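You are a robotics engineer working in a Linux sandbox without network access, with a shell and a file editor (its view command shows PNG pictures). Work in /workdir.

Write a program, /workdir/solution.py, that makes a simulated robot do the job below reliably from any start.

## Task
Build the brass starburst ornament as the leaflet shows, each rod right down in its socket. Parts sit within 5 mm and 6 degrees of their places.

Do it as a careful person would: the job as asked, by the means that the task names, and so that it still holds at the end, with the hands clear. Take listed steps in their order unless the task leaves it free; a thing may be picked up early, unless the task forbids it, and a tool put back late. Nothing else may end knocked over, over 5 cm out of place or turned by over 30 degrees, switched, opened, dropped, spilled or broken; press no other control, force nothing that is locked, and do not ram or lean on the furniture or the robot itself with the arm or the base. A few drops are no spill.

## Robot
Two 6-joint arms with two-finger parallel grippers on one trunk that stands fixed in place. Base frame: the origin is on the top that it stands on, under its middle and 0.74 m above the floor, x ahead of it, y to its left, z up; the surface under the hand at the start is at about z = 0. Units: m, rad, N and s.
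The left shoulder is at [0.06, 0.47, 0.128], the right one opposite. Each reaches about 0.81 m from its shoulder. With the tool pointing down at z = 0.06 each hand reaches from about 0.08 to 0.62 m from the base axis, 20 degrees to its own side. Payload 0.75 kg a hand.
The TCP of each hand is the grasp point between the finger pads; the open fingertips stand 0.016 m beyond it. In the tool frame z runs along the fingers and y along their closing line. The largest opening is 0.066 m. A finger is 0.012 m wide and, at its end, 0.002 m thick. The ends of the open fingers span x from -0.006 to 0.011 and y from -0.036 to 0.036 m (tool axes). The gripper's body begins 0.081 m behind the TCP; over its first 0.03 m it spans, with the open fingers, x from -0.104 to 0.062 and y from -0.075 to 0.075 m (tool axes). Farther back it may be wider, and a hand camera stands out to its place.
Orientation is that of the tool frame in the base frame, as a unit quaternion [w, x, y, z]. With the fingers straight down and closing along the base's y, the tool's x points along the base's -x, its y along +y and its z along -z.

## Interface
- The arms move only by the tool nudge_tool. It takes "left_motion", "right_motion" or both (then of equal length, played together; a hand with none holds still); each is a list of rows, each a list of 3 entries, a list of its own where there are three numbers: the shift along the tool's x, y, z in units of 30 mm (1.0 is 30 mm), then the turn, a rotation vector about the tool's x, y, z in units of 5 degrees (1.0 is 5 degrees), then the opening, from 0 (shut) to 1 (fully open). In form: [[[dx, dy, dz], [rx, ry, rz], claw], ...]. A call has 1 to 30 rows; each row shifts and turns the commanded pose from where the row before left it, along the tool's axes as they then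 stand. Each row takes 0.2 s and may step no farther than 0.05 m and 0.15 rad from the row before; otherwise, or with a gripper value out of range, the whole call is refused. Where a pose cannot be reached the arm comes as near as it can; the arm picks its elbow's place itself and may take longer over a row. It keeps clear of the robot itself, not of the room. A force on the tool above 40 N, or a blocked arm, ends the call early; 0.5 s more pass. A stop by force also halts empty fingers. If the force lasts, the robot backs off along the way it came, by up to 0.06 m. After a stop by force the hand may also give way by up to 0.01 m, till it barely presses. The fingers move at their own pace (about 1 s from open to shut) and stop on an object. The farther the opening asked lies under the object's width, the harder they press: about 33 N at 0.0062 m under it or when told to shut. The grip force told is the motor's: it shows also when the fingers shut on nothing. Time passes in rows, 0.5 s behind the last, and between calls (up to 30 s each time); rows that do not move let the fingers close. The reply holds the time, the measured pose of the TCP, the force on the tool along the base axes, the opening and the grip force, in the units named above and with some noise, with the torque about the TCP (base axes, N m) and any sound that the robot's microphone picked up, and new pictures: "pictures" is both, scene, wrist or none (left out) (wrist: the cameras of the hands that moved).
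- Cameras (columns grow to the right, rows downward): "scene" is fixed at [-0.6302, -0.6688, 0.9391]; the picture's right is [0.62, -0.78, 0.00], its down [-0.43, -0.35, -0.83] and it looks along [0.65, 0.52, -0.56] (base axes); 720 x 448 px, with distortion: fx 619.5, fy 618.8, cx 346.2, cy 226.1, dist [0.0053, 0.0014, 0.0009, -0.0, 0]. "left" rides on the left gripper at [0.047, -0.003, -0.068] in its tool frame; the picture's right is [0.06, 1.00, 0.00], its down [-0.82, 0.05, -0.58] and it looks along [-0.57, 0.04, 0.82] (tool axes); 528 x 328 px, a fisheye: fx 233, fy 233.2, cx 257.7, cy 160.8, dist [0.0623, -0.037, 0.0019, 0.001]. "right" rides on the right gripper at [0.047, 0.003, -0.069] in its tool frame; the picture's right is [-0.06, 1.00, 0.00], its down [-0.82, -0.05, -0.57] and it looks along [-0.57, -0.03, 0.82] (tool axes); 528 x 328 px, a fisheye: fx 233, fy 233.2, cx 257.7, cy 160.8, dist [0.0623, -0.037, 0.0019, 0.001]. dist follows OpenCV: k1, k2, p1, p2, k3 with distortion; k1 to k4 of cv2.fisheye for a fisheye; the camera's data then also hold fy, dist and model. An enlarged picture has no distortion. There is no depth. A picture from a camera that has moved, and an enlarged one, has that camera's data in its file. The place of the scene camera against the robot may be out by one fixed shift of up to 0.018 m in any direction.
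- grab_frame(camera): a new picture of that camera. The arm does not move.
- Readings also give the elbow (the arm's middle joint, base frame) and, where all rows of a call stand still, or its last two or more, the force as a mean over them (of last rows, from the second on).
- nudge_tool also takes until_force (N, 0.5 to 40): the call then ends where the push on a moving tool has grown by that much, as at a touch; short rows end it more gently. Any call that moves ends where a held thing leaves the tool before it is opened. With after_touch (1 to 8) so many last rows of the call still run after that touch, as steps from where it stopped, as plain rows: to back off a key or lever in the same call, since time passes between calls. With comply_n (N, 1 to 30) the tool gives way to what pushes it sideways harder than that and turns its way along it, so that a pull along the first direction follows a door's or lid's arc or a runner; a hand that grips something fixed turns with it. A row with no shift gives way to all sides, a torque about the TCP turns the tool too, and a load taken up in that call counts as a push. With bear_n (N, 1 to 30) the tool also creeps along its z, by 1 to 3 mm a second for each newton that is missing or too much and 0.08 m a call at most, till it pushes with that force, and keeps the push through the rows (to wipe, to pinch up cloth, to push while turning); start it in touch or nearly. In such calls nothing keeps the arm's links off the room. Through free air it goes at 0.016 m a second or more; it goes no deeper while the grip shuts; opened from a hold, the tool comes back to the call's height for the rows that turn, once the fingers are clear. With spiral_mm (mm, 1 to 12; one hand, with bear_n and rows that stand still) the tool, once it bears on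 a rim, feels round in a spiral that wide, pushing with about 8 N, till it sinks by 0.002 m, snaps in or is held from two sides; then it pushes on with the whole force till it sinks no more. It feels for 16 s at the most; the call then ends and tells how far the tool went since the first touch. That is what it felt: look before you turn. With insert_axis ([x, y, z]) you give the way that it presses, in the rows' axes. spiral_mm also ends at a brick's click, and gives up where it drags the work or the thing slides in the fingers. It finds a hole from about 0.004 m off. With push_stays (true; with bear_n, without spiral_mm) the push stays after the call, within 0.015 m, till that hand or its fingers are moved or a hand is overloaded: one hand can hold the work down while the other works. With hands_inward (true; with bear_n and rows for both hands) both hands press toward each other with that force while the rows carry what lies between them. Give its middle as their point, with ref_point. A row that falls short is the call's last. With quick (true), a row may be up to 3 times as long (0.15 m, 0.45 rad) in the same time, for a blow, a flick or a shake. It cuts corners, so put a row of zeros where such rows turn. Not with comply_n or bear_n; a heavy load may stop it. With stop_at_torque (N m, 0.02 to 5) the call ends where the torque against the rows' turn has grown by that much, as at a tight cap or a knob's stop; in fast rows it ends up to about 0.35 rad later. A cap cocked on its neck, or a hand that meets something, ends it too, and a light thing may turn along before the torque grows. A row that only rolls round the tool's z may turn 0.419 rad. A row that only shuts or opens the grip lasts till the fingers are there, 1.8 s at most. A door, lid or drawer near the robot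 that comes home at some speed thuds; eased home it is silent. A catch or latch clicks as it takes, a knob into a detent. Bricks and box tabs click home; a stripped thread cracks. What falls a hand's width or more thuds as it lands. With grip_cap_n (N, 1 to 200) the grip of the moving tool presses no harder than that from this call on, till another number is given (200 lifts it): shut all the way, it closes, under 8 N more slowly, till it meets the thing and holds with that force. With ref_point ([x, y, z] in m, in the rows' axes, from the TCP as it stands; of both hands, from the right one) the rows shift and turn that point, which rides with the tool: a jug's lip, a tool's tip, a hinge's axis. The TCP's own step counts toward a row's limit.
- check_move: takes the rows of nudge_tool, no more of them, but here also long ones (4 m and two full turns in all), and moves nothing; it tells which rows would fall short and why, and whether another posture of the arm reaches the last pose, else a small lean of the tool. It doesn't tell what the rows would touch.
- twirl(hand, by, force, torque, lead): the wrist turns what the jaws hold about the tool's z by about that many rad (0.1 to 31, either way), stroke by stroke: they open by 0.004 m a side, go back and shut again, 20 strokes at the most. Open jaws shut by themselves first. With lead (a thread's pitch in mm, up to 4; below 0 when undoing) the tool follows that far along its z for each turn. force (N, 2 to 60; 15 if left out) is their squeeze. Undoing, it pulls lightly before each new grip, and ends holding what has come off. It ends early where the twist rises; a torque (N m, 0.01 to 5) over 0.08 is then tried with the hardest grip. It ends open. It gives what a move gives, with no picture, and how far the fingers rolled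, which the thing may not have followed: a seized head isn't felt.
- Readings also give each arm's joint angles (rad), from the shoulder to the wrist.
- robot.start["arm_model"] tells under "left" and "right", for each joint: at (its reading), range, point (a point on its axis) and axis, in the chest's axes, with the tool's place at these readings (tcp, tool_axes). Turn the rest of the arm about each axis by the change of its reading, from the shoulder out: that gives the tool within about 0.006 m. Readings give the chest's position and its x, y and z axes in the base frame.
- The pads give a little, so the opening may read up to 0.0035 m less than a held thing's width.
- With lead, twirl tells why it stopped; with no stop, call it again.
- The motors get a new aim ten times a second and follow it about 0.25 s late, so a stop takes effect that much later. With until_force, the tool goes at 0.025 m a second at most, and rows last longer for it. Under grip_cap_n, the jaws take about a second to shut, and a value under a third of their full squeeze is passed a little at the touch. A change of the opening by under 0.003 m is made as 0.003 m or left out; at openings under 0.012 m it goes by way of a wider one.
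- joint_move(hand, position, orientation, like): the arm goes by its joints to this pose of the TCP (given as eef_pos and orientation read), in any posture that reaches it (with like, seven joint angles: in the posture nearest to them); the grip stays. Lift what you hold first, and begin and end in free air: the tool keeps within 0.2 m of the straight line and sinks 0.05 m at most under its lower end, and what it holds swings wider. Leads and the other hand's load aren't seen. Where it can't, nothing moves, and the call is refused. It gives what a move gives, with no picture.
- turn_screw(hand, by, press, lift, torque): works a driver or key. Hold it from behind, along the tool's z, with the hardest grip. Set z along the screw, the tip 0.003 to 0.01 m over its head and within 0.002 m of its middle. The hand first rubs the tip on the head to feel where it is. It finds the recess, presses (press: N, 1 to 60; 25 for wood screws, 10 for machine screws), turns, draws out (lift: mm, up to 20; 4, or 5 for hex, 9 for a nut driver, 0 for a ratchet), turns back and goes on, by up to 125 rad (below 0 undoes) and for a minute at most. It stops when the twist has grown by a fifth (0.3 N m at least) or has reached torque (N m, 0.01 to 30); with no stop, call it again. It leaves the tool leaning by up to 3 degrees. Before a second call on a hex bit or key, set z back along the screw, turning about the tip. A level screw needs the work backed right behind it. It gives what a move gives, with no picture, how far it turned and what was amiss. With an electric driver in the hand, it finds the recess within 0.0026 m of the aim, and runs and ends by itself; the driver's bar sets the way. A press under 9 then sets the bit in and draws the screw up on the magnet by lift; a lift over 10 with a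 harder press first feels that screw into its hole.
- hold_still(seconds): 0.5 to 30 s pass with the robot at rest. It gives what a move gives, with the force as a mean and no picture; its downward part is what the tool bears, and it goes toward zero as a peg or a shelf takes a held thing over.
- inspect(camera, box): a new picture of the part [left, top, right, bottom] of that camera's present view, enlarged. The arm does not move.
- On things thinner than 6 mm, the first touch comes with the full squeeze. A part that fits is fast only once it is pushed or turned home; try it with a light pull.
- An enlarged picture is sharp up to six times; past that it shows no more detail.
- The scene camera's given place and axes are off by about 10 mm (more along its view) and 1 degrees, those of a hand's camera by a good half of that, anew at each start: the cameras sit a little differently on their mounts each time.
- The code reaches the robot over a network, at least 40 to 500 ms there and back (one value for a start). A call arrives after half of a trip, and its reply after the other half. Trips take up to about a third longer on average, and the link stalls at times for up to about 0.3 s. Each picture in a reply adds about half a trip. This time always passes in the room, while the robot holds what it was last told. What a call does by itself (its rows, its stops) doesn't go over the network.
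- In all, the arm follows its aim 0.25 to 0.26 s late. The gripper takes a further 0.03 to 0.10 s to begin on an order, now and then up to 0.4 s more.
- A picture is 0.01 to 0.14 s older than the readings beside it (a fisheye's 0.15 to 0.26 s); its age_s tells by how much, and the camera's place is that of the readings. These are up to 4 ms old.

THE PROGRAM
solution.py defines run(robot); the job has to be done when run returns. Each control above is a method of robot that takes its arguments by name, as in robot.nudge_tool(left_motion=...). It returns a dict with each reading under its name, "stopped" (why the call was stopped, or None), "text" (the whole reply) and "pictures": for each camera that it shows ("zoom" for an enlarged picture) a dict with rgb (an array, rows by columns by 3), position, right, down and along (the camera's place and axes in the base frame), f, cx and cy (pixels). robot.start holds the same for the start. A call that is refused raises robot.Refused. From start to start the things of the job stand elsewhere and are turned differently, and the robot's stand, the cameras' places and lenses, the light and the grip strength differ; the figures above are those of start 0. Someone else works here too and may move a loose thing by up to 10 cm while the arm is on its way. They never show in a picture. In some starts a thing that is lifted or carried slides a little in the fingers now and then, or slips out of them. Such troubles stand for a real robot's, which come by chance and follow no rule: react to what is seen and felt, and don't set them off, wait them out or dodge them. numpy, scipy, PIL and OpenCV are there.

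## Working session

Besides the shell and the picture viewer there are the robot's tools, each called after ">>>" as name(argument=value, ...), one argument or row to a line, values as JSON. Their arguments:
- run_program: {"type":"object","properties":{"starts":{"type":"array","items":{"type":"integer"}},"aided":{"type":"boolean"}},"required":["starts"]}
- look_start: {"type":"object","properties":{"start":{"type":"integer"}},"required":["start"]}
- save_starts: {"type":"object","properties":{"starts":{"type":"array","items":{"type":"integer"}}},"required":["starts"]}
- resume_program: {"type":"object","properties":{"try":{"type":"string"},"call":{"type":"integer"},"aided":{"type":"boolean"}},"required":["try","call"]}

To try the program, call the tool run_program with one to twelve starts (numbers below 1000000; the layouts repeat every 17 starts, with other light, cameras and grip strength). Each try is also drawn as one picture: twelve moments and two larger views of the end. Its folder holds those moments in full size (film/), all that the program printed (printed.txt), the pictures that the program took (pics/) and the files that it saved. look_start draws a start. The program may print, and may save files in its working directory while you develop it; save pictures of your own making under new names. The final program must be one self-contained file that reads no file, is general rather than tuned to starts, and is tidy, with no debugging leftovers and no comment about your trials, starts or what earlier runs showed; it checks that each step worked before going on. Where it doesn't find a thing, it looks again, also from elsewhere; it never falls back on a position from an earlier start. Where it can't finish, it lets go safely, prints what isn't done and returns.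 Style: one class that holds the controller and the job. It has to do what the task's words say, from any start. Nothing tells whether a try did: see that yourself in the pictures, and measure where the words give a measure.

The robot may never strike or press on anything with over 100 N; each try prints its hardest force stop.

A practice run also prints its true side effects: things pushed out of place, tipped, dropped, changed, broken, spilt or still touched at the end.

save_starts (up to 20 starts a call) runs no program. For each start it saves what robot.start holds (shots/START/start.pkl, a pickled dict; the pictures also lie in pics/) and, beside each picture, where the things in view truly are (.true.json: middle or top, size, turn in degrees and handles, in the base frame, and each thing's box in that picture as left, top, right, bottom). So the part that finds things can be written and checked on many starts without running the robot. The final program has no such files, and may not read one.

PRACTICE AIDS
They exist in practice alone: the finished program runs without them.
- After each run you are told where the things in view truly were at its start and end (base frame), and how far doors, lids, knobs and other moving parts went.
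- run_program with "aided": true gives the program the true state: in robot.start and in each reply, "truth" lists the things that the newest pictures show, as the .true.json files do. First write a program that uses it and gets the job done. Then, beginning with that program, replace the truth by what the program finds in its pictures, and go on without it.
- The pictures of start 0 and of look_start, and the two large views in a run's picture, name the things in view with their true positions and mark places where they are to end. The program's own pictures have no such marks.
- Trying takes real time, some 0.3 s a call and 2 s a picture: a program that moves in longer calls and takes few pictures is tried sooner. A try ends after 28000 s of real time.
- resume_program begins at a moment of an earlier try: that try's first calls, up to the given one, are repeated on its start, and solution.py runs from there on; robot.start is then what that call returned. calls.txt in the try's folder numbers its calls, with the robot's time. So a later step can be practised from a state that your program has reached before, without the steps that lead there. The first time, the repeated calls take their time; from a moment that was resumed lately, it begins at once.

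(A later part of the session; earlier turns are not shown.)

View /workdir/dev/m0.png

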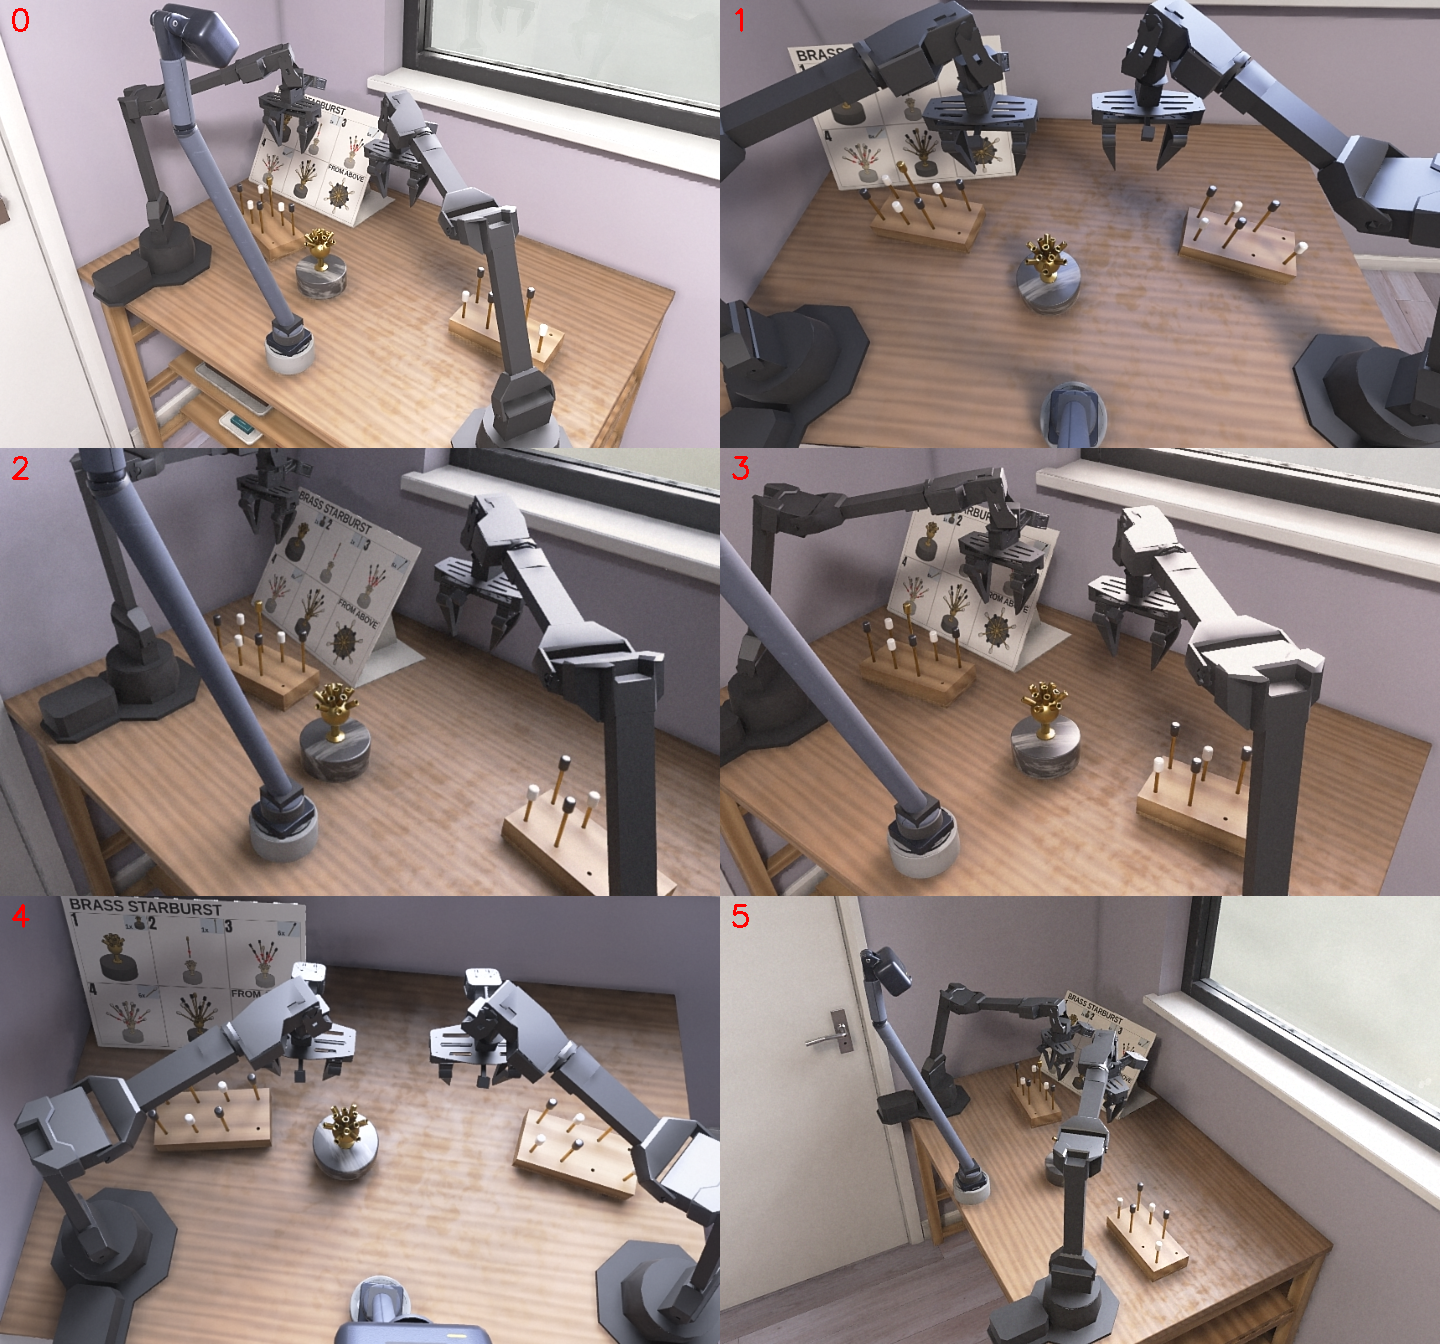

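View /workdir/dev/m1.png

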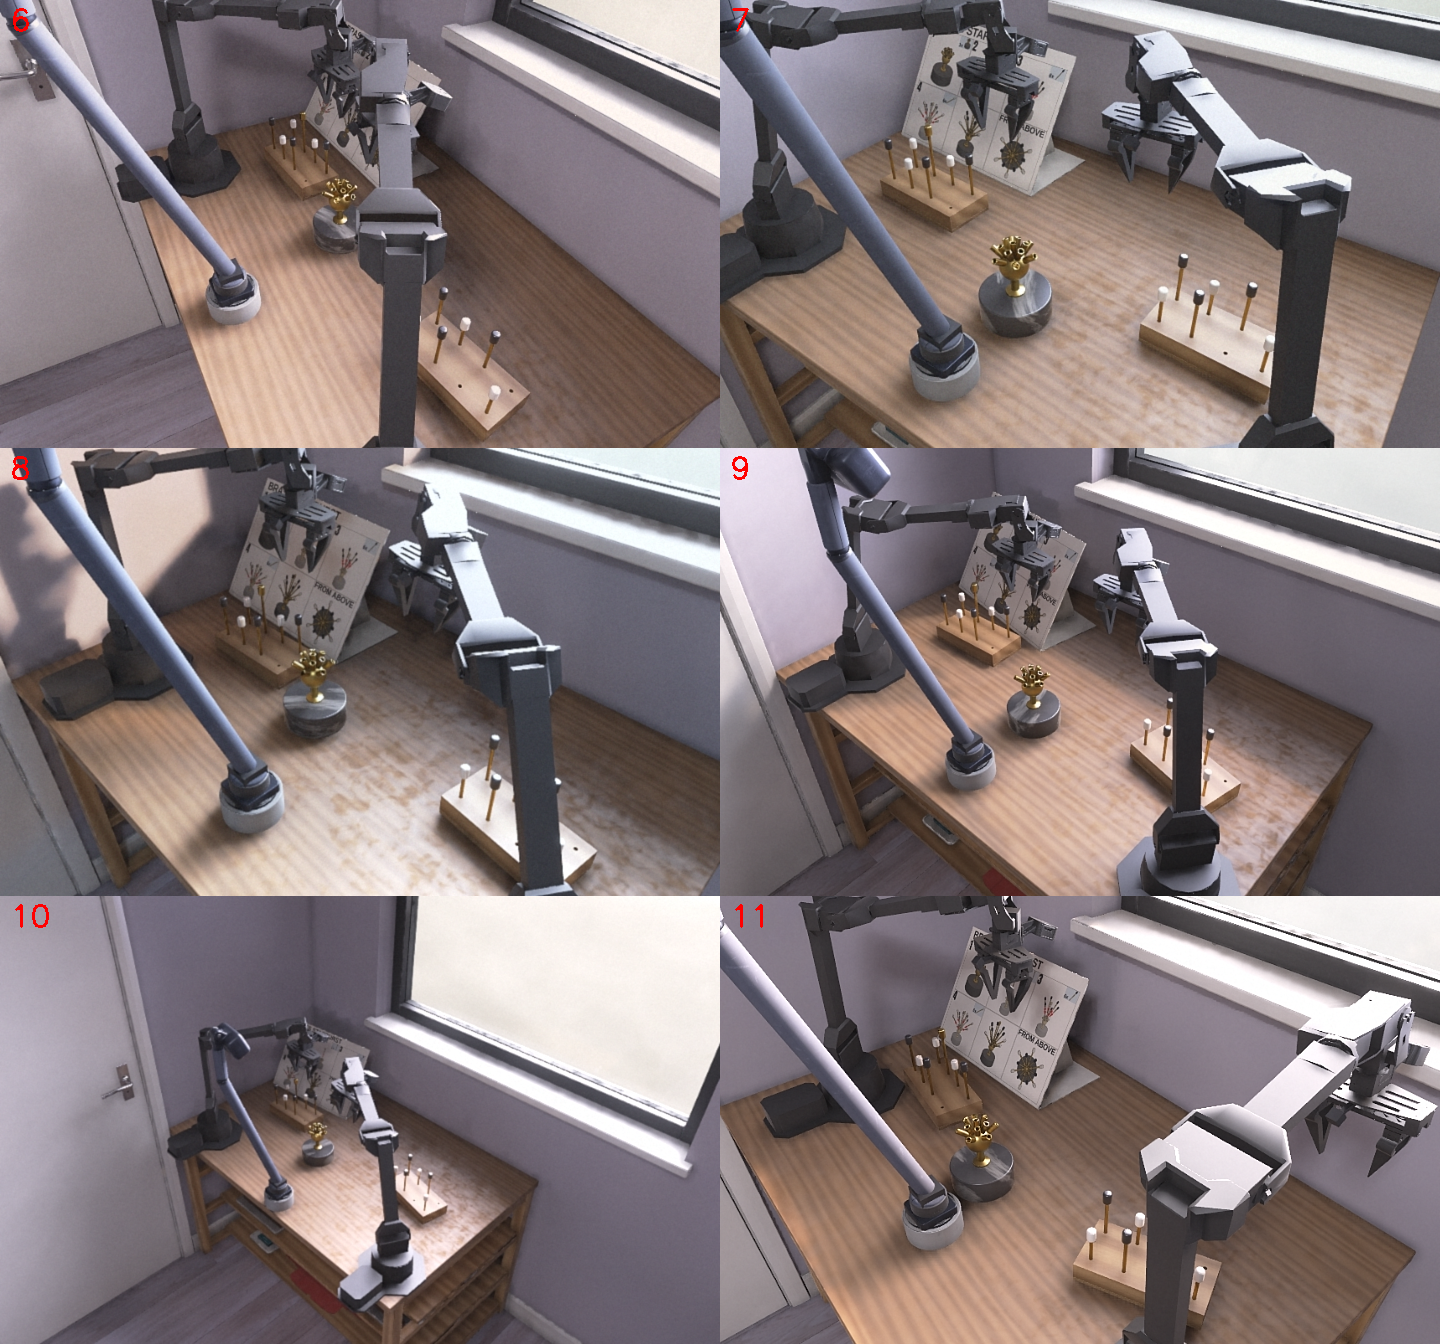

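View /workdir/dev/m2.png

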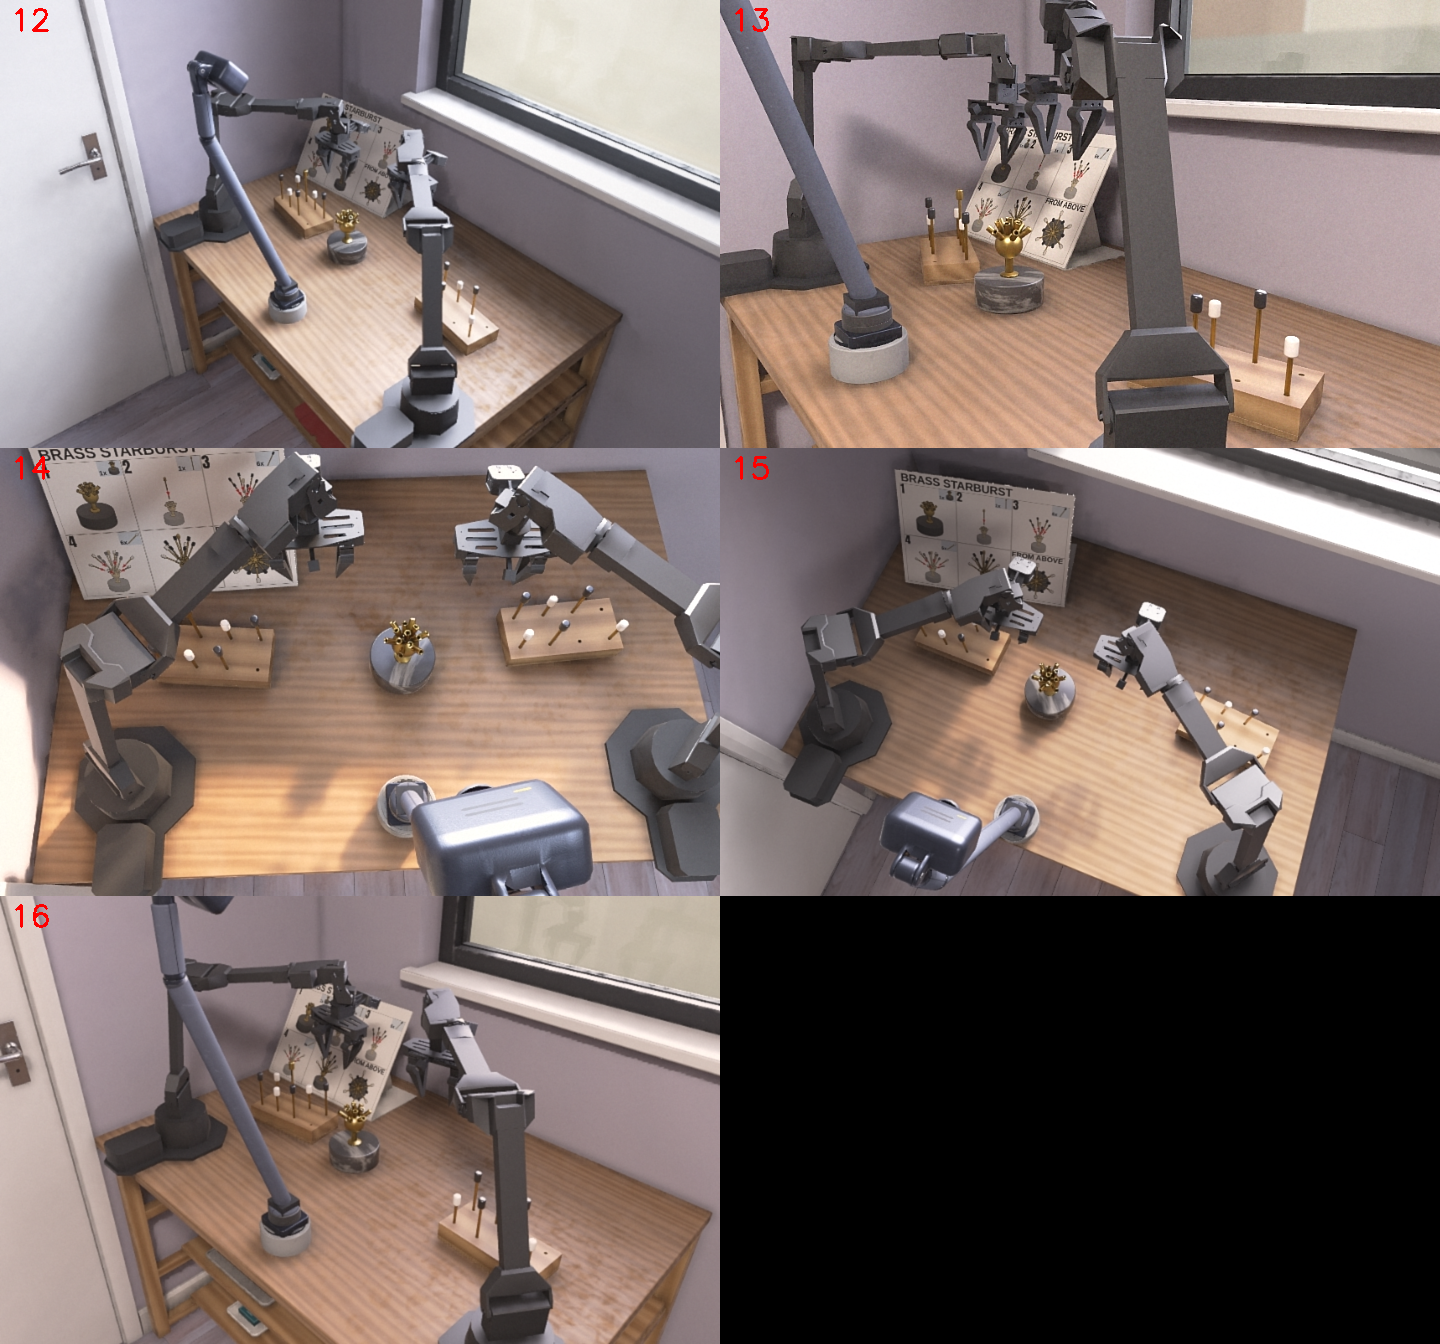

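```bash
cd /workdir; cat > solution.py <<'E'
import numpy as np, cv2
def run(robot):
    print({k:v for k,v in robot.start.items() if k not in ('pictures','text','arm_model')})
    r=robot.inspect(camera='scene',box=[50,0,190,87])
    print(r['text']); print({k:(v if k!='rgb' else v.shape) for k,v in r['pictures']['zoom'].items()})
    r=robot.inspect(camera='scene',box=[170,0,310,87])
    r=robot.inspect(camera='scene',box=[60,75,200,162])
    r=robot.inspect(camera='scene',box=[170,75,310,162])
    r=robot.inspect(camera='scene',box=[290,200,410,290])
    r=robot.inspect(camera='left',box=[200,100,400,300])
    print(r['text']); print({k:(v if k!='rgb' else v.shape) for k,v in r['pictures']['zoom'].items()})
    print(r.keys())
    r=robot.nudge_tool(left_motion=[[[0,0,-1],[0,0,0],1]]*3,pictures='wrist')
    print(r['text']); print(r.keys())
    r=robot.check_move(left_motion=[[[0,0,-10],[0,0,0],1]]*3)
    print(r)
E
```

```text
(no output)
```

>>> run_program(
  starts=[4],
  aided=true,
)

```text
start 4: the program ran to its end; ended at 4 s after 8 calls; force stops 0; side effects: none; picture: runs/003_start4/film.png
truly, at the start (base frame, m): starburst stand middle [0.28, 0.086, 0.076], turned 131.0 degrees; long gold-tipped rod middle [0.334, 0.368, 0.083], turned -81.0 degrees; black-tipped rod middle [0.266, 0.414, 0.071], turned -81.0 degrees; black-tipped rod middle [0.283, 0.303, 0.071], turned -81.0 degrees; black-tipped rod middle [0.351, 0.257, 0.071], turned -81.0 degrees; black-tipped rod middle [0.286, -0.304, 0.071], turned -103.0 degrees; black-tipped rod middle [0.357, -0.263, 0.071], turned -103.0 degrees; black-tipped rod middle [0.332, -0.372, 0.071], turned -103.0 degrees; short white-tipped rod middle [0.275, 0.359, 0.058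], turned -81.0 degrees; short white-tipped rod middle [0.325, 0.423, 0.058], turned -81.0 degrees; short white-tipped rod middle [0.343, 0.313, 0.058], turned -81.0 degrees; short white-tipped rod middle [0.298, -0.25, 0.058], turned -103.0 degrees; short white-tipped rod middle [0.261, -0.413, 0.058], turned -103.0 degrees; short white-tipped rod middle [0.344, -0.317, 0.058], turned -103.0 degrees; oak rod block middle [0.309, 0.336, 0.02], turned -81.0 degrees; oak rod block middle [0.309, -0.338, 0.02], turned -103.0 degrees
truly, at the end (base frame, m): starburst stand middle [0.28, 0.086, 0.076], turned 131.0 degrees; long gold-tipped rod middle [0.334, 0.368, 0.083], turned -81.0 degrees; black-tipped rod middle [0.266, 0.414, 0.071], turned -81.0 degrees; black-tipped rod middle [0.283, 0.303, 0.071], turned -81.0 degrees; black-tipped rod middle [0.351, 0.257, 0.071], turned -81.0 degrees; black-tipped rod middle [0.286, -0.304, 0.071], turned -103.0 degrees; black-tipped rod middle [0.357, -0.263, 0.071], turned -103.0 degrees; black-tipped rod middle [0.332, -0.372, 0.071], turned -103.0 degrees; short white-tipped rod middle [0.275, 0.359, 0.058], turned -81.0 degrees; short white-tipped rod middle [0.325, 0.423, 0.058], turned -81.0 degrees; short white-tipped rod middle [0.343, 0.313, 0.058], turned -81.0 degrees; short white-tipped rod middle [0.298, -0.25, 0.058], turned -103.0 degrees; short white-tipped rod middle [0.261, -0.413, 0.058], turned -103.0 degrees; short white-tipped rod middle [0.344, -0.317, 0.058], turned -103.0 degrees; oak rod block middle [0.309, -0.338, 0.02], turned -103.0 degrees; oak rod block middle [0.309, 0.336, 0.02], turned -81.0 degrees
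0.274 m and 0.0 rad; no clear posture reaches the last pose from here)', 'truth': [{'name': 'starburst stand', 'centre': [0.28, 0.086, 0.076], 'size': [0.12, 0.12, 0.151], 'yaw': 131.0, 'tilt': 0, 'foot_top_z': [0.0, 0.151]}, {'name': 'long gold-tipped rod', 'centre': [0.334, 0.368, 0.083], 'size': [0.014, 0.014, 0.15], 'yaw': -81.0, 'tilt': 0, 'foot_top_z': [0.008, 0.158]}, {'name': 'black-tipped rod', 'centre': [0.266, 0.414, 0.071], 'size': [0.014, 0.014, 0.125], 'yaw': -81.0, 'tilt': 0, 'foot_top_z': [0.008, 0.133]}, {'name': 'black-tipped rod', 'centre': [0.283, 0.303, 0.071], 'size': [0.014, 0.014, 0.125], 'yaw': -81.0, 'tilt': 0, 'foot_top_z': [0.008, 0.133]}, {'name': 'black-tipped rod', 'centre': [0.351, 0.257, 0.071], 'size': [0.014, 0.014, 0.125], 'yaw': -81.0, 'tilt': 0, 'foot_top_z': [0.008, 0.133]}, {'name': 'black-tipped rod', 'centre': [0.286, -0.304, 0.071], 'size': [0.014, 0.014, 0.125], 'yaw': -103.0, 'tilt': 0, 'foot_top_z': [0.008, 0.133]}, {'name': 'black-tipped rod', 'centre': [0.357, -0.263, 0.071], 'size': [0.014, 0.014, 0.125], 'yaw': -103.0, 'tilt': 0, 'foot_top_z': [0.008, 0.133]}, {'name': 'black-tipped rod', 'centre': [0.332, -0.372, 0.071], 'size': [0.014, 0.014, 0.125], 'yaw': -103.0, 'tilt': 0, 'foot_top_z': [0.008, 0.133]}, {'name': 'short white-tipped rod', 'centre': [0.275, 0.359, 0.058], 'size': [0.014, 0.014, 0.1], 'yaw': -81.0, 'tilt': 0, 'foot_top_z': [0.008, 0.108]}, {'name': 'short white-tipped rod', 'centre': [0.325, 0.423, 0.058], 'size': [0.014, 0.014, 0.1], 'yaw': -81.0, 'tilt': 0, 'foot_top_z': [0.008, 0.108]}, {'name': 'short white-tipped rod', 'centre': [0.343, 0.313, 0.058], 'size': [0.014, 0.014, 0.1], 'yaw': -81.0, 'tilt': 0, 'foot_top_z': [0.008, 0.108]}, {'name': 'short white-tipped rod', 'centre': [0.298, -0.25, 0.058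], 'size': [0.014, 0.014, 0.1], 'yaw': -103.0, 'tilt': 0, 'foot_top_z': [0.008, 0.108]}, {'name': 'short white-tipped rod', 'centre': [0.261, -0.413, 0.058], 'size': [0.014, 0.014, 0.1], 'yaw': -103.0, 'tilt': 0, 'foot_top_z': [0.008, 0.108]}, {'name': 'short white-tipped rod', 'centre': [0.344, -0.317, 0.058], 'size': [0.014, 0.014, 0.1], 'yaw': -103.0, 'tilt': 0, 'foot_top_z': [0.008, 0.108]}, {'name': 'oak rod block', 'centre': [0.309, -0.338, 0.02], 'size': [0.21, 0.104, 0.04], 'yaw': -103.0, 'tilt': 0, 'foot_top_z': [0.0, 0.04]}, {'name': 'oak rod block', 'centre': [0.309, 0.336, 0.02], 'size': [0.21, 0.104, 0.04], 'yaw': -81.0, 'tilt': 0, 'foot_top_z': [0.0, 0.04]}], 'pictures': {}}
```

```bash
cd /workdir/runs/003_start4; ls -R; cut -c1-900 printed.txt; cat calls.txt; cat pics/001_*.json
```

```text
.:
calls.txt
film
film.png
pics
printed.txt
solution.py

./film:
00_0s.png
01_0s.png
02_0s.png
03_0s.png
04_0s.png
05_0s.png
06_4s.png
07_4s.png
08_4s.png
09_4s.png
10_4s.png
11_4s.png

./pics:
000_left.json
000_left.png
000_right.json
000_right.png
000_scene.json
000_scene.png
001_zoom.json
001_zoom.png
002_zoom.json
002_zoom.png
003_zoom.json
003_zoom.png
004_zoom.json
004_zoom.png
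005_zoom.json
005_zoom.png
006_zoom.json
006_zoom.png
007_left.json
007_left.png
{'stopped': None, 'time_s': 0.0, 'left_eef_pos': [0.3166, 0.1568, 0.2397], 'left_orientation': [-0.007, 0.003, 1.0, 0.008], 'left_force': [0.0, 0.4, 0.4], 'left_torque': [-0.03, 0.01, 0.01], 'left_grip_width': 0.0659, 'left_grasp_force': 0.0, 'left_joint angles': [0.883, 0.173, 0.0, 1.311, 0.002, 1.679, 0.878], 'left_elbow': [0.13, 0.3851, 0.413], 'right_eef_pos': [0.3352, -0.1074, 0.2389], 'right_orientation': [-0.007, -0.005, 1.0, -0.008], 'right_force': [0.1, 0.3, 0.0], 'right_torque': [0.01, -0.02, -0.01], 'right_grip_width': 0.0659, 'right_grasp_force': 0.2, 'right_joint angles': [0.922, 0.372, 0.0, 1.023, 0.002, 1.768, 0.909], 'right_elbow': [0.159, -0.339, 0.3861], 'chest position': [0.0001, -0.0001, 0.1281], 'chest axes': [[1.0, -0.0004, 0.0], [0.0004, 1.0, 0.0], [0.0, 0.0, 1.0]], 'truth': [{'name': 'starburst stand', 'centre': [0.28, 0.086, 0.076], 'size': [0.12, 0.12, 0.151], '
5.15 times; it has an f, cx and cy of its own
{'position': array([-0.1195,  0.0298,  1.1069]), 'right': array([ 0.0909, -0.9959,  0.    ]), 'down': array([-0.9193, -0.0839, -0.3845]), 'along': array([ 0.3829,  0.035 , -0.9231]), 'f': 3191.1, 'cx': 1524.0, 'cy': 1166.6, 'age_s': 0.041, 'rgb': (450, 720, 3)}
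2.12 times; it has an f, cx and cy of its own
{'position': array([0.2705, 0.1536, 0.3092]), 'right': array([-0.0537,  0.9984,  0.0177]), 'down': array([0.8256, 0.0344, 0.5632]), 'along': array([ 0.5617,  0.0448, -0.8261]), 'f': 494.7, 'cx': 139.1, 'cy': 148.0, 'age_s': 0.217, 'rgb': (528, 528, 3)}
dict_keys(['stopped', 'text', '2.12 times; it has an f, cx and cy of its own', 'truth', 'pictures'])
time_s: 3.7
left_eef_pos: [0.3175, 0.1564, 0.3295]
left_orientation: [-0.008, 0.002, 1.0, 0.007]
left_force: [-2.6, 2.6, -2.2]
left_torque: [-0.03, -0.01, 0.03]
left_grip_width: 0.0659
left_grasp_force: 0.1
left_joint angles: [0.883, 0.276, 0.0, 0.852, 0.003, 2.037, 0.88]
left_elbow: [0.1481, 0.3631, 0.4001]
right_eef_pos: [0.3353, -0.1072, 0.239]
right_orientation: [-0.007, -0.005, 1.0, -0.008]
right_force: [-0.9, -0.4, -0.4]
right_torque: [0.02, 0.01, -0.01]
right_grip_width: 0.0659
right_grasp_force: 0.1
right_joint angles: [0.922, 0.372, 0.0, 1.023, 0.002, 1.768, 0.909]
right_elbow: [0.159, -0.339, 0.3861]
left joints allow a turn about the tool's z of: [3.84, -2.094]
chest position: [0.0001, -0.0001, 0.1281]
chest axes: [[1.0, 0.0, 0.0], [0.0, 1.0, 0.0], [0.0, 0.0, 1.0]]
dict_keys(['stopped', 'text', 'time_s', 'left_eef_pos', 'left_orientation', 'left_force', 'left_torque', 'left_grip_width', 'left_grasp_force', 'left_joint angles', 'left_elbow', 'right_eef_pos', 'right_orientation', 'right_force', 'right_torque', 'right_grip_width', 'right_grasp_force', 'right_joint angles', 'right_elbow', "left joints allow a turn about the tool's z of", 'chest position', 'chest axes', 'truth', 'pictures'])
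{'stopped': None, 'text': 'left hand would fall short: row 1, 2, 3 (row 1: joint 5 at its end (1 is at the shoulder); short by 0.274 m and 0.0 rad; no clear posture reaches the last pose from here)', 'left hand would fall short': 'row 1, 2, 3 (row 1: joint 5 at its end (1 is at the shoulder); short by 0.274 m and 0.0 rad; no clear posture reaches the last pose from here)', 'truth': [{'name': 'starburst stand', 'centre': [0.28, 0.086, 0.076], 'size': [0.12, 0.12, 0.151], 'yaw': 131.0, 'tilt': 0, 'foot_top_z': [0.0, 0.151]}, {'name': 'long gold-tipped rod', 'centre': [0.334, 0.368, 0.083], 'size': [0.014, 0.014, 0.15], 'yaw': -81.0, 'tilt': 0, 'foot_top_z': [0.008, 0.158]}, {'name': 'black-tipped rod', 'centre': [0.266, 0.414, 0.071], 'size': [0.014, 0.014, 0.125], 'yaw': -81.0, 'tilt': 0, 'foot_top_z': [0.008, 0.133]}, {'name': 'black-tipped rod', 'centre': [0.283, 0.303, 0.071], 'size': 
1 0.1 s inspect
2 0.6 s inspect
3 0.9 s inspect
4 1.4 s inspect
5 1.8 s inspect
6 2.2 s inspect
7 3.7 s nudge_tool
8 4.1 s check_move
{"position": [-0.1195, 0.0298, 1.1069], "right": [0.0909, -0.9959, 0.0], "down": [-0.9193, -0.0839, -0.3845], "along": [0.3829, 0.035, -0.9231], "f": 3191.1, "cx": 1524.0, "cy": 1166.6, "age_s": 0.041}
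```

```bash
cd /workdir/runs/003_start4/pics; python3 -c "
import cv2,numpy as np
a=[cv2.resize(cv2.imread(f'00{i}_zoom.png'),(720,450)) for i in (1,2,3,4)]
cv2.imwrite('/workdir/dev/v.png',np.vstack([np.hstack(a[:2]),np.hstack(a[2:])]))"
```

```text
(no output)
```

View /workdir/dev/v.png

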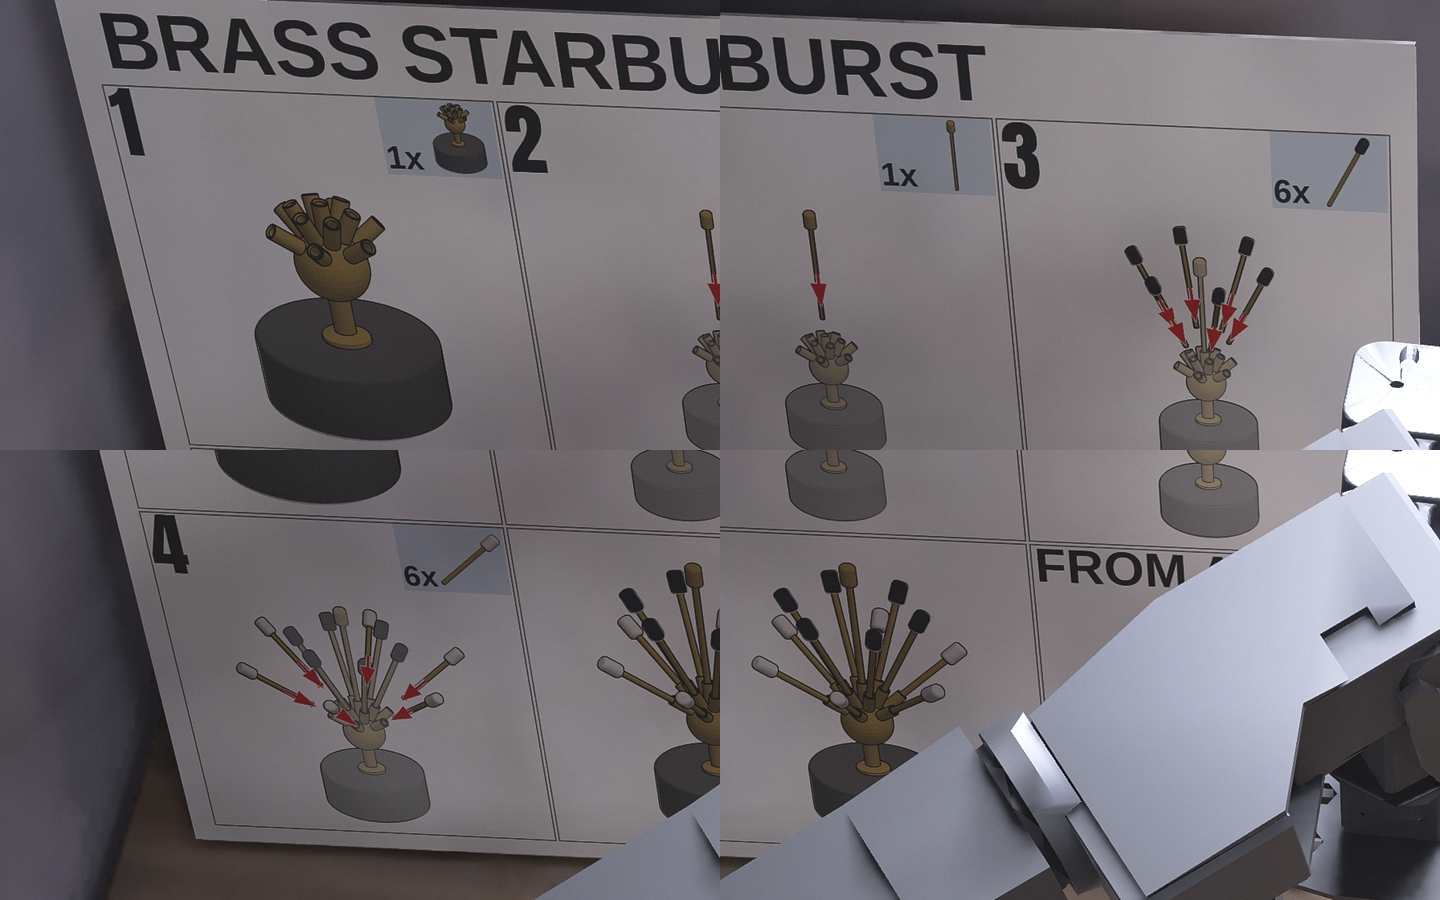

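View /workdir/runs/003_start4/pics/005_zoom.png

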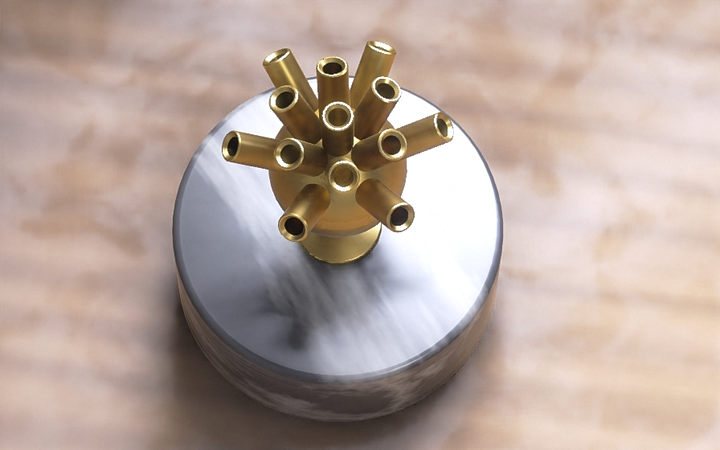

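View /workdir/runs/003_start4/film.png

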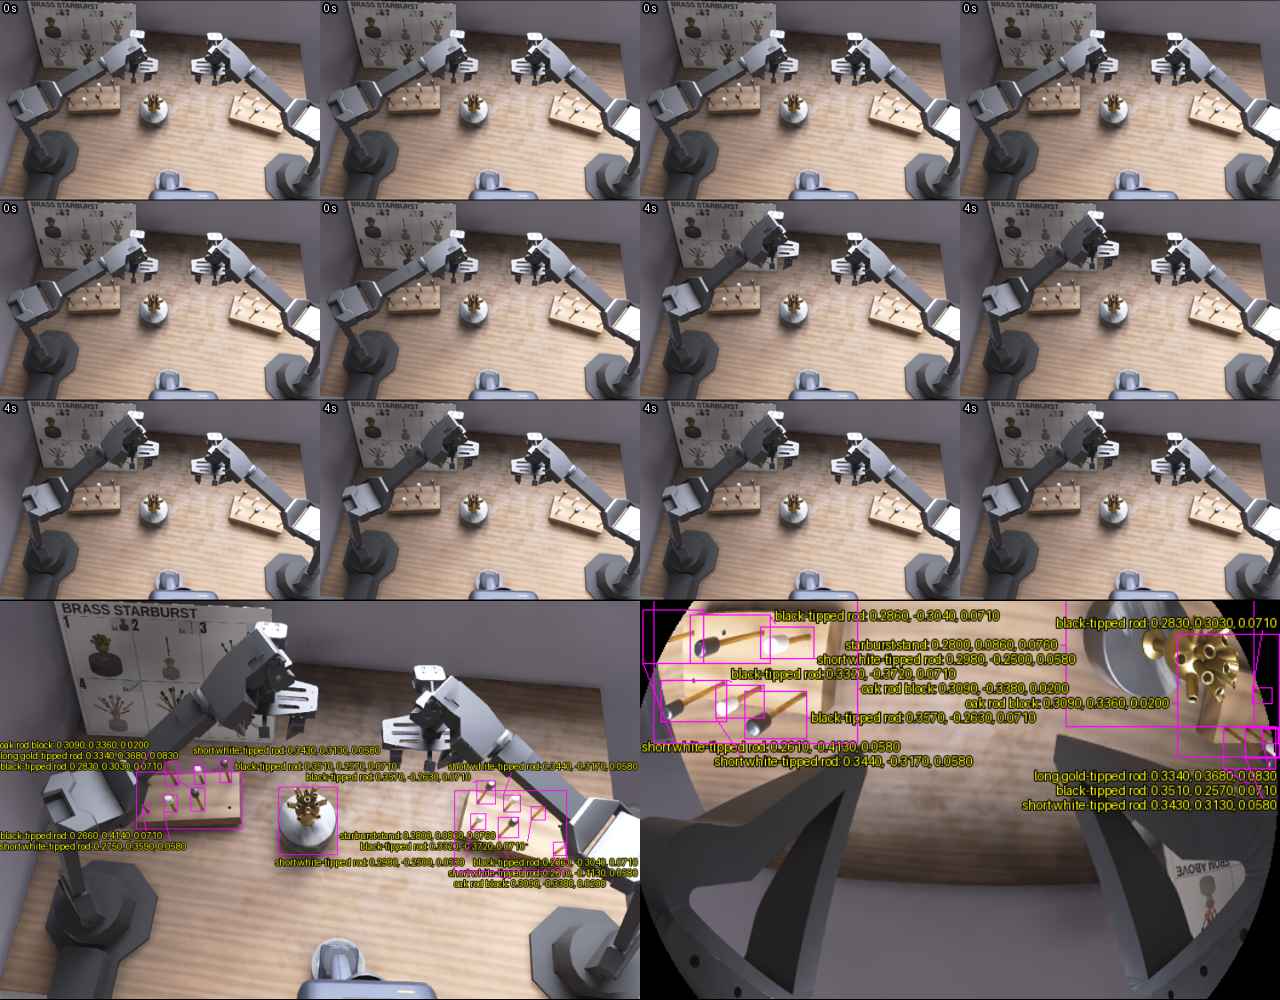

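```bash
cd /workdir; cat > dev/base.py <<'E'
import numpy as np, cv2, pickle, time
from scipy.spatial.transform import Rotation as Rot
np.set_printoptions(precision=4,suppress=True,linewidth=200)
def unit(v):
    v=np.asarray(v,float); return v/np.linalg.norm(v,axis=-1,keepdims=True)
def rv(v): return Rot.from_rotvec(v).as_matrix()
def frame(z,xh):
    z=unit(z); x=unit(np.asarray(xh,float)-z*np.dot(xh,z)); return np.c_[x,np.cross(z,x),z]
class B:
    def __init__(s,robot):
        s.r=robot; s.last=robot.start; s.log=[]; s.claw={'left':1,'right':1}
    def pose(s,h):
        q=s.last[h+'_orientation']
        return np.array(s.last[h+'_eef_pos']),Rot.from_quat([q[1],q[2],q[3],q[0]]).as_matrix()
    def nudge(s,h,rows,**k):
        r=s.r.nudge_tool(**{h+'_motion':rows},**k); s.last=r
        s.log.append(('nudge',h,rows,k,{a:b for a,b in r.items() if a not in('truth',)}))
        return r
    def rows(s,h,p1,R1,step=0.03,astep=0.12,claw=None):
        p0,R0=s.pose(h)
        if claw is not None: s.claw[h]=claw
        w=Rot.from_matrix(R0.T@R1).as_rotvec()
        n=int(max(1,np.ceil(np.linalg.norm(p1-p0)/step),np.ceil(np.linalg.norm(w)/astep)))
        rows=[];R=R0
        for i in range(n):
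            rows.append([(R.T@(p1-p0)/n/0.03).tolist(),(np.degrees(w/n)/5).tolist(),s.claw[h]])
            R=R@rv(w/n)
        return rows
    def go(s,h,p1,R1,step=0.03,astep=0.12,claw=None,**k):
        rows=s.rows(h,np.asarray(p1,float),R1,step,astep,claw)
        for i in range(0,len(rows),30): r=s.nudge(h,rows[i:i+30],**k)
        return r
    def err(s,h,p1,R1):
        p,R=s.pose(h); return (p-p1)*1000,np.degrees(Rot.from_matrix(R@R1.T).as_rotvec())
    def grab(s,c,tag=''):
        r=s.r.grab_frame(camera=c); p=r['pictures'][c]; s.log.append(('pic',c,tag,p,{a:b for a,b in s.last.items() if a not in('truth','pictures')},r.get('truth'))); return p
    def zoom(s,c,box,tag=''):
        r=s.r.inspect(camera=c,box=[float(b) for b in box]); p=r['pictures']['zoom']; s.log.append(('zoom',c,(tag,box),p,{a:b for a,b in s.last.items() if a not in('truth','pictures')},r.get('truth'))); return p
    def campose(s,h):
        p,R=s.pose(h); c=s.r.start['pictures'][h]
        q=s.r.start[h+'_orientation']; R0=Rot.from_quat([q[1],q[2],q[3],q[0]]).as_matrix(); p0=np.array(s.r.start[h+'_eef_pos'])
        C=np.c_[c['right'],c['down'],c['along']]
        return p+R@R0.T@(c['position']-p0),R@R0.T@C
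    def px(s,h,X):
        c=s.r.start['pictures'][h]; p,C=s.campose(h); v=C.T@(np.asarray(X)-p)
        th=np.arctan2(np.hypot(v[0],v[1]),v[2]); k=c['dist']; d=th*(1+k[0]*th**2+k[1]*th**4+k[2]*th**6+k[3]*th**8)
        u=v[:2]/np.hypot(v[0],v[1])*d
        return np.array([c['f']*u[0]+c['cx'],c['fy']*u[1]+c['cy']])
    def save(s): pickle.dump(s.log,open('log.pkl','wb'))
    def truth(s,name):
        return [t for t in s.r.start['truth'] if name in t['name']]
E
cat dev/base.py > solution.py; cat >> solution.py <<'E'
def run(robot):
    b=B(robot)
    st=np.array(b.truth('stand')[0]['centre']); hub=np.array([st[0],st[1],0.10])
    b.go('right',[0.3,-0.3,0.3],frame([0,0,-1],[-1,0,0]))
    h='left'
    p,R=b.pose(h); b.go(h,p+[0,0,0.06],R)
    for az,tilt,dist in [(0,0,0.19),(0,0,0.12),(90,25,0.16),(90,50,0.14),(30,50,0.14),(150,50,0.14),(150,25,0.16),(90,70,0.14),(0,0,0.16)]:
        a,t=np.radians([az,tilt]); d=np.array([np.sin(t)*np.cos(a),np.sin(t)*np.sin(a),np.cos(t)])
        R=frame(-d,[-1,0,0]); P=hub+d*dist
        b.go(h,P,R); e0=b.err(h,P,R); b.go(h,P,R); e1=b.err(h,P,R)
        print(az,tilt,*np.round(e0,1),*np.round(e1,1),b.last['stopped'],b.last['left_force'],b.last['left_joint angles'])
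        b.r.hold_still(seconds=0.5)
        b.grab(h); u=b.px(h,hub+[0,0,0.02]); w=55 if dist>0.13 else 70
        b.zoom(h,[u[0]-w,max(u[1]-w,0),u[0]+w,u[1]+w])
    for ax in range(3):
        for stp in (0,0.5,0.5,0.5,0.5,1,1,-0.5,-0.5,-0.5,-0.5,-1,-1):
            p0,R0=b.pose(h); v=[0,0,0]; v[ax]=stp/30
            b.nudge(h,[[v,[0,0,0],1]]); p,R=b.pose(h)
            print(ax,stp,np.round(R0.T@(p-p0)*1000,1),b.last['left_force'])
    b.save()
E
```

```text
(no output)
```

>>> run_program(
  starts=[4],
  aided=true,
)

```text
start 4: the program ran to its end; ended at 90 s after 86 calls; force stops 2, the hardest at 44 N; side effects: none; picture: runs/004_start4/film.png
truly, at the start (base frame, m): starburst stand middle [0.28, 0.086, 0.076], turned 131.0 degrees; long gold-tipped rod middle [0.334, 0.368, 0.083], turned -81.0 degrees; black-tipped rod middle [0.266, 0.414, 0.071], turned -81.0 degrees; black-tipped rod middle [0.283, 0.303, 0.071], turned -81.0 degrees; black-tipped rod middle [0.351, 0.257, 0.071], turned -81.0 degrees; black-tipped rod middle [0.286, -0.304, 0.071], turned -103.0 degrees; black-tipped rod middle [0.357, -0.263, 0.071], turned -103.0 degrees; black-tipped rod middle [0.332, -0.372, 0.071], turned -103.0 degrees; short white-tipped rod middle [0.275, 0.359, 0.058], turned -81.0 degrees; short white-tipped rod middle [0.325, 0.423, 0.058], turned -81.0 degrees; short white-tipped rod middle [0.343, 0.313, 0.058], turned -81.0 degrees; short white-tipped rod middle [0.298, -0.25, 0.058], turned -103.0 degrees; short white-tipped rod middle [0.261, -0.413, 0.058], turned -103.0 degrees; short white-tipped rod middle [0.344, -0.317, 0.058], turned -103.0 degrees; oak rod block middle [0.309, 0.336, 0.02], turned -81.0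 degrees; oak rod block middle [0.309, -0.338, 0.02], turned -103.0 degrees
truly, at the end (base frame, m): starburst stand middle [0.28, 0.086, 0.076], turned 131.0 degrees; long gold-tipped rod middle [0.334, 0.368, 0.083], turned -81.0 degrees; black-tipped rod middle [0.266, 0.414, 0.071], turned -81.0 degrees; black-tipped rod middle [0.283, 0.302, 0.071], turned -78.0 degrees; black-tipped rod middle [0.351, 0.257, 0.071], turned -81.0 degrees; black-tipped rod middle [0.286, -0.304, 0.071], turned -103.0 degrees; black-tipped rod middle [0.357, -0.263, 0.071], turned -103.0 degrees; black-tipped rod middle [0.332, -0.372, 0.071], turned -103.0 degrees; short white-tipped rod middle [0.275, 0.359, 0.058], turned -81.0 degrees; short white-tipped rod middle [0.325, 0.423, 0.058], turned -81.0 degrees; short white-tipped rod middle [0.343, 0.313, 0.058], turned -81.0 degrees; short white-tipped rod middle [0.298, -0.25, 0.058], turned -103.0 degrees; short white-tipped rod middle [0.261, -0.413, 0.058], turned -103.0 degrees; short white-tipped rod middle [0.344, -0.317, 0.058], turned -103.0 degrees; oak rod block middle [0.309, -0.338, 0.02], turned -103.0 degrees; oak rod block middle [0.309, 0.336, 0.02], turned -81.0 degrees
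.3 -0.1  0. ] None [1.7, -1.0, -0.2] [0.513, -0.279, 0.0, 2.244, 0.986, 0.934, -0.01]
30 50 [2.  5.2 1.4] [-0.1 -0.5  0.7] [ 0.  -0.3 -0.5] [0.3 0.2 0.3] None [-4.9, 1.2, -0.4] [0.518, 0.581, 0.0, 1.086, 0.775, 1.902, 0.414]
150 50 [-0.1 -0.8  4.3] [-0.7 -0.1 -0.4] [ 0.7  0.6 -0.3] [-0.1 -0.4  0. ] None [-0.5, 0.6, 0.2] [1.593, -0.274, 0.0, 2.241, -0.986, 0.944, 2.318]
150 25 [-2.9  2.4 -5.7] [ 0.7 -0.1 -0.1] [-1.  -1.1  0.3] [ 0.2  0.4 -0.3] None [-0.5, 1.6, -0.8] [1.29, -0.124, 0.0, 1.714, -0.305, 1.248, 1.382]
90 70 [ -2.4 -15.1  36.2] [-2.3 -3.2 -1. ] [ -3.6 -13.7  38.2] [-3.6 -4.  -1.5] stopped in row 2 (left hand): the force on the tool passed its limit at 40 N (the readings are from after the stop); the commanded pose is now the measured one [-3.1, 0.6, 5.2] [0.33, -0.199, 0.0, 2.463, 1.546, 1.141, -0.714]
0 0 [ 2.3  1.8 -3.6] [ 0.5 -0.3  0.2] [ 1.   0.6 -0.2] [0.5 0.  0.1] None [-2.2, 3.8, -2.9] [1.049, 0.321, 0.0, 1.03, -0.003, 1.798, 1.049]
0 0 [ 0.1 -0.3 -0.2] [-1.4, 2.2, -2.2]
0 0.5 [ 0.  -0.1 -0.1] [-0.9, 3.5, -1.8]
0 0.5 [-0.1 -0.1 -0.1] [-1.8, 3.1, -1.8]
0 0.5 [ 0.1 -0.1 -0.1] [-1.6, 2.1, -2.2]
0 0.5 [ 0.7 -0.6  0.2] [-0.3, -0.7, -0.3]
0 1 [ 0.8 -0.4 -0.2] [-0.7, 0.0, 0.5]
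0 1 [ 0.4 -0.4  0.1] [1.8, -2.4, 0.6]
0 -0.5 [ 0.1 -0.   0.2] [0.1, -0.4, 0.5]
0 -0.5 [0. 0. 0.] [0.4, -1.4, 1.3]
0 -0.5 [ 0.2 -0.1  0.1] [-0.1, 0.4, 0.4]
0 -0.5 [ 0.  -0.   0.1] [-0.1, -0.3, 0.5]
0 -1 [ 0.  -0.   0.1] [-0.4, 1.4, -0.1]
0 -1 [0. 0. 0.] [-1.2, 1.2, -1.2]
1 0 [ 0.  -0.1 -0. ] [-0.8, 1.8, -1.6]
1 0.5 [-0.1 -0.  -0. ] [-0.4, 0.7, -1.3]
1 0.5 [0. 0. 0.] [0.3, -0.9, 0.3]
1 0.5 [-0.1 -0.   0.1] [0.7, -0.7, 0.3]
1 0.5 [-0.3 -0.3  0.7] [1.8, -2.3, 0.9]
1 1 [0.1 0.5 1. ] [0.7, -2.2, 1.7]
1 1 [-0.9  0.6  0.2] [0.8, -3.1, 1.7]
1 -0.5 [0.2 0.3 0.7] [0.5, -2.7, 2.7]
1 -0.5 [-0.   0.1  0. ] [0.5, -2.1, 0.4]
1 -0.5 [0. 0. 0.] [-0.3, 0.3, -0.8]
1 -0.5 [ 0.   0.  -0.1] [-0.1, 1.0, -0.8]
1 -1 [ 0.2  0.3 -0.1] [-1.4, 2.4, -2.0]
1 -1 [-0.4 -0.5 -1.6] [-1.8, 3.6, -2.2]
2 0 [-0.   0.1 -0.3] [-1.4, 3.4, -1.6]
2 0.5 [ 0.  -0.1 -0.1] [-2.3, 3.5, -2.0]
2 0.5 [ 0.  -0.1 -0. ] [-0.4, 2.1, -1.0]
2 0.5 [-0.3 -0.4 -0. ] [-1.1, 0.4, -0.6]
2 0.5 [ 0.1 -0.1  0.2] [-1.2, 0.9, 0.3]
2 1 [-0.6 -0.7  0.4] [-0.2, -1.8, 1.3]
2 1 [-0.1 -0.5  0.8] [0.0, -0.8, 1.7]
2 -0.5 [0.2 0.4 1. ] [1.0, -1.0, 1.4]
2 -0.5 [ 0.  -0.   0.1] [0.2, -0.2, 0.6]
2 -0.5 [-0.   0.1  0. ] [0.0, -0.2, 1.0]
2 -0.5 [0.4 0.6 0.1] [-1.1, 1.9, -1.6]
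2 -1 [ 0.1  0.5 -0.1] [-1.0, 2.8, -1.8]
2 -1 [ 0.1  0.  -2.2] [-1.2, 3.4, -1.7]
```

```bash
cd /workdir/runs/004_start4; head -4 printed.txt | cut -c1-250; ls . pics | grep -v json | tr '\n' ' '; python3 -c "
import cv2,numpy as np,glob
a=[cv2.resize(cv2.imread(f),(500,500)) for f in sorted(glob.glob('pics/*zoom.png'))]
print([cv2.imread(f).shape for f in sorted(glob.glob('pics/*zoom.png'))])
cv2.imwrite('/workdir/dev/v.png',np.vstack([np.hstack(a[i:i+3]) for i in (0,3,6)]))"
```

```text
0 0 [ 0.7 -0.2  1.1] [ 0.2  0.  -0.2] [ 1.2 -1.3  1.4] [-0.1 -0.2 -0.1] None [0.6, -1.2, 0.6] [1.051, 0.363, 0.0, 0.853, -0.002, 1.922, 1.047]
0 0 [ 0.7 -1.2 -6.8] [0.7 0.2 0.3] [ 0.  -0.5 -1.3] [ 0.  -0.1  0.1] None [2.0, -3.2, 0.3] [1.051, 0.291, 0.0, 1.213, -0.002, 1.637, 1.052]
90 25 [-0.9  0.9  4.3] [-0.2 -0.2  0.2] [-1.8  0.4  2.1] [-0.8  0.1 -0.5] None [0.8, -1.6, 0.6] [0.806, -0.14, 0.0, 1.733, 0.33, 1.234, 0.737]
90 50 [ 1.2 -1.1 -0.9] [ 0.5  0.4 -0.3] [-0.8 -0.5 -0.4] [-0.3 -0.1  0. ] None [1.7, -1.0, -0.2] [0.513, -0.279, 0.0, 2.244, 0.986, 0.934, -0.01]
.: calls.txt film film.png log.pkl pics printed.txt solution.py  pics: 000_left.png 000_right.png 000_scene.png 007_left.png 008_zoom.png 013_left.png 014_zoom.png 018_left.png 019_zoom.png 024_left.png 025_zoom.png 030_left.png 031_zoom.png 036_left.png 037_zoom.png 042_left.png 043_zoom.png 048_left.png 049_zoom.png 054_left.png 055_zoom.png [(528, 528, 3), (528, 528, 3), (528, 528, 3), (528, 528, 3), (528, 528, 3), (528, 528, 3), (528, 528, 3), (528, 528, 3), (528, 528, 3)]
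```

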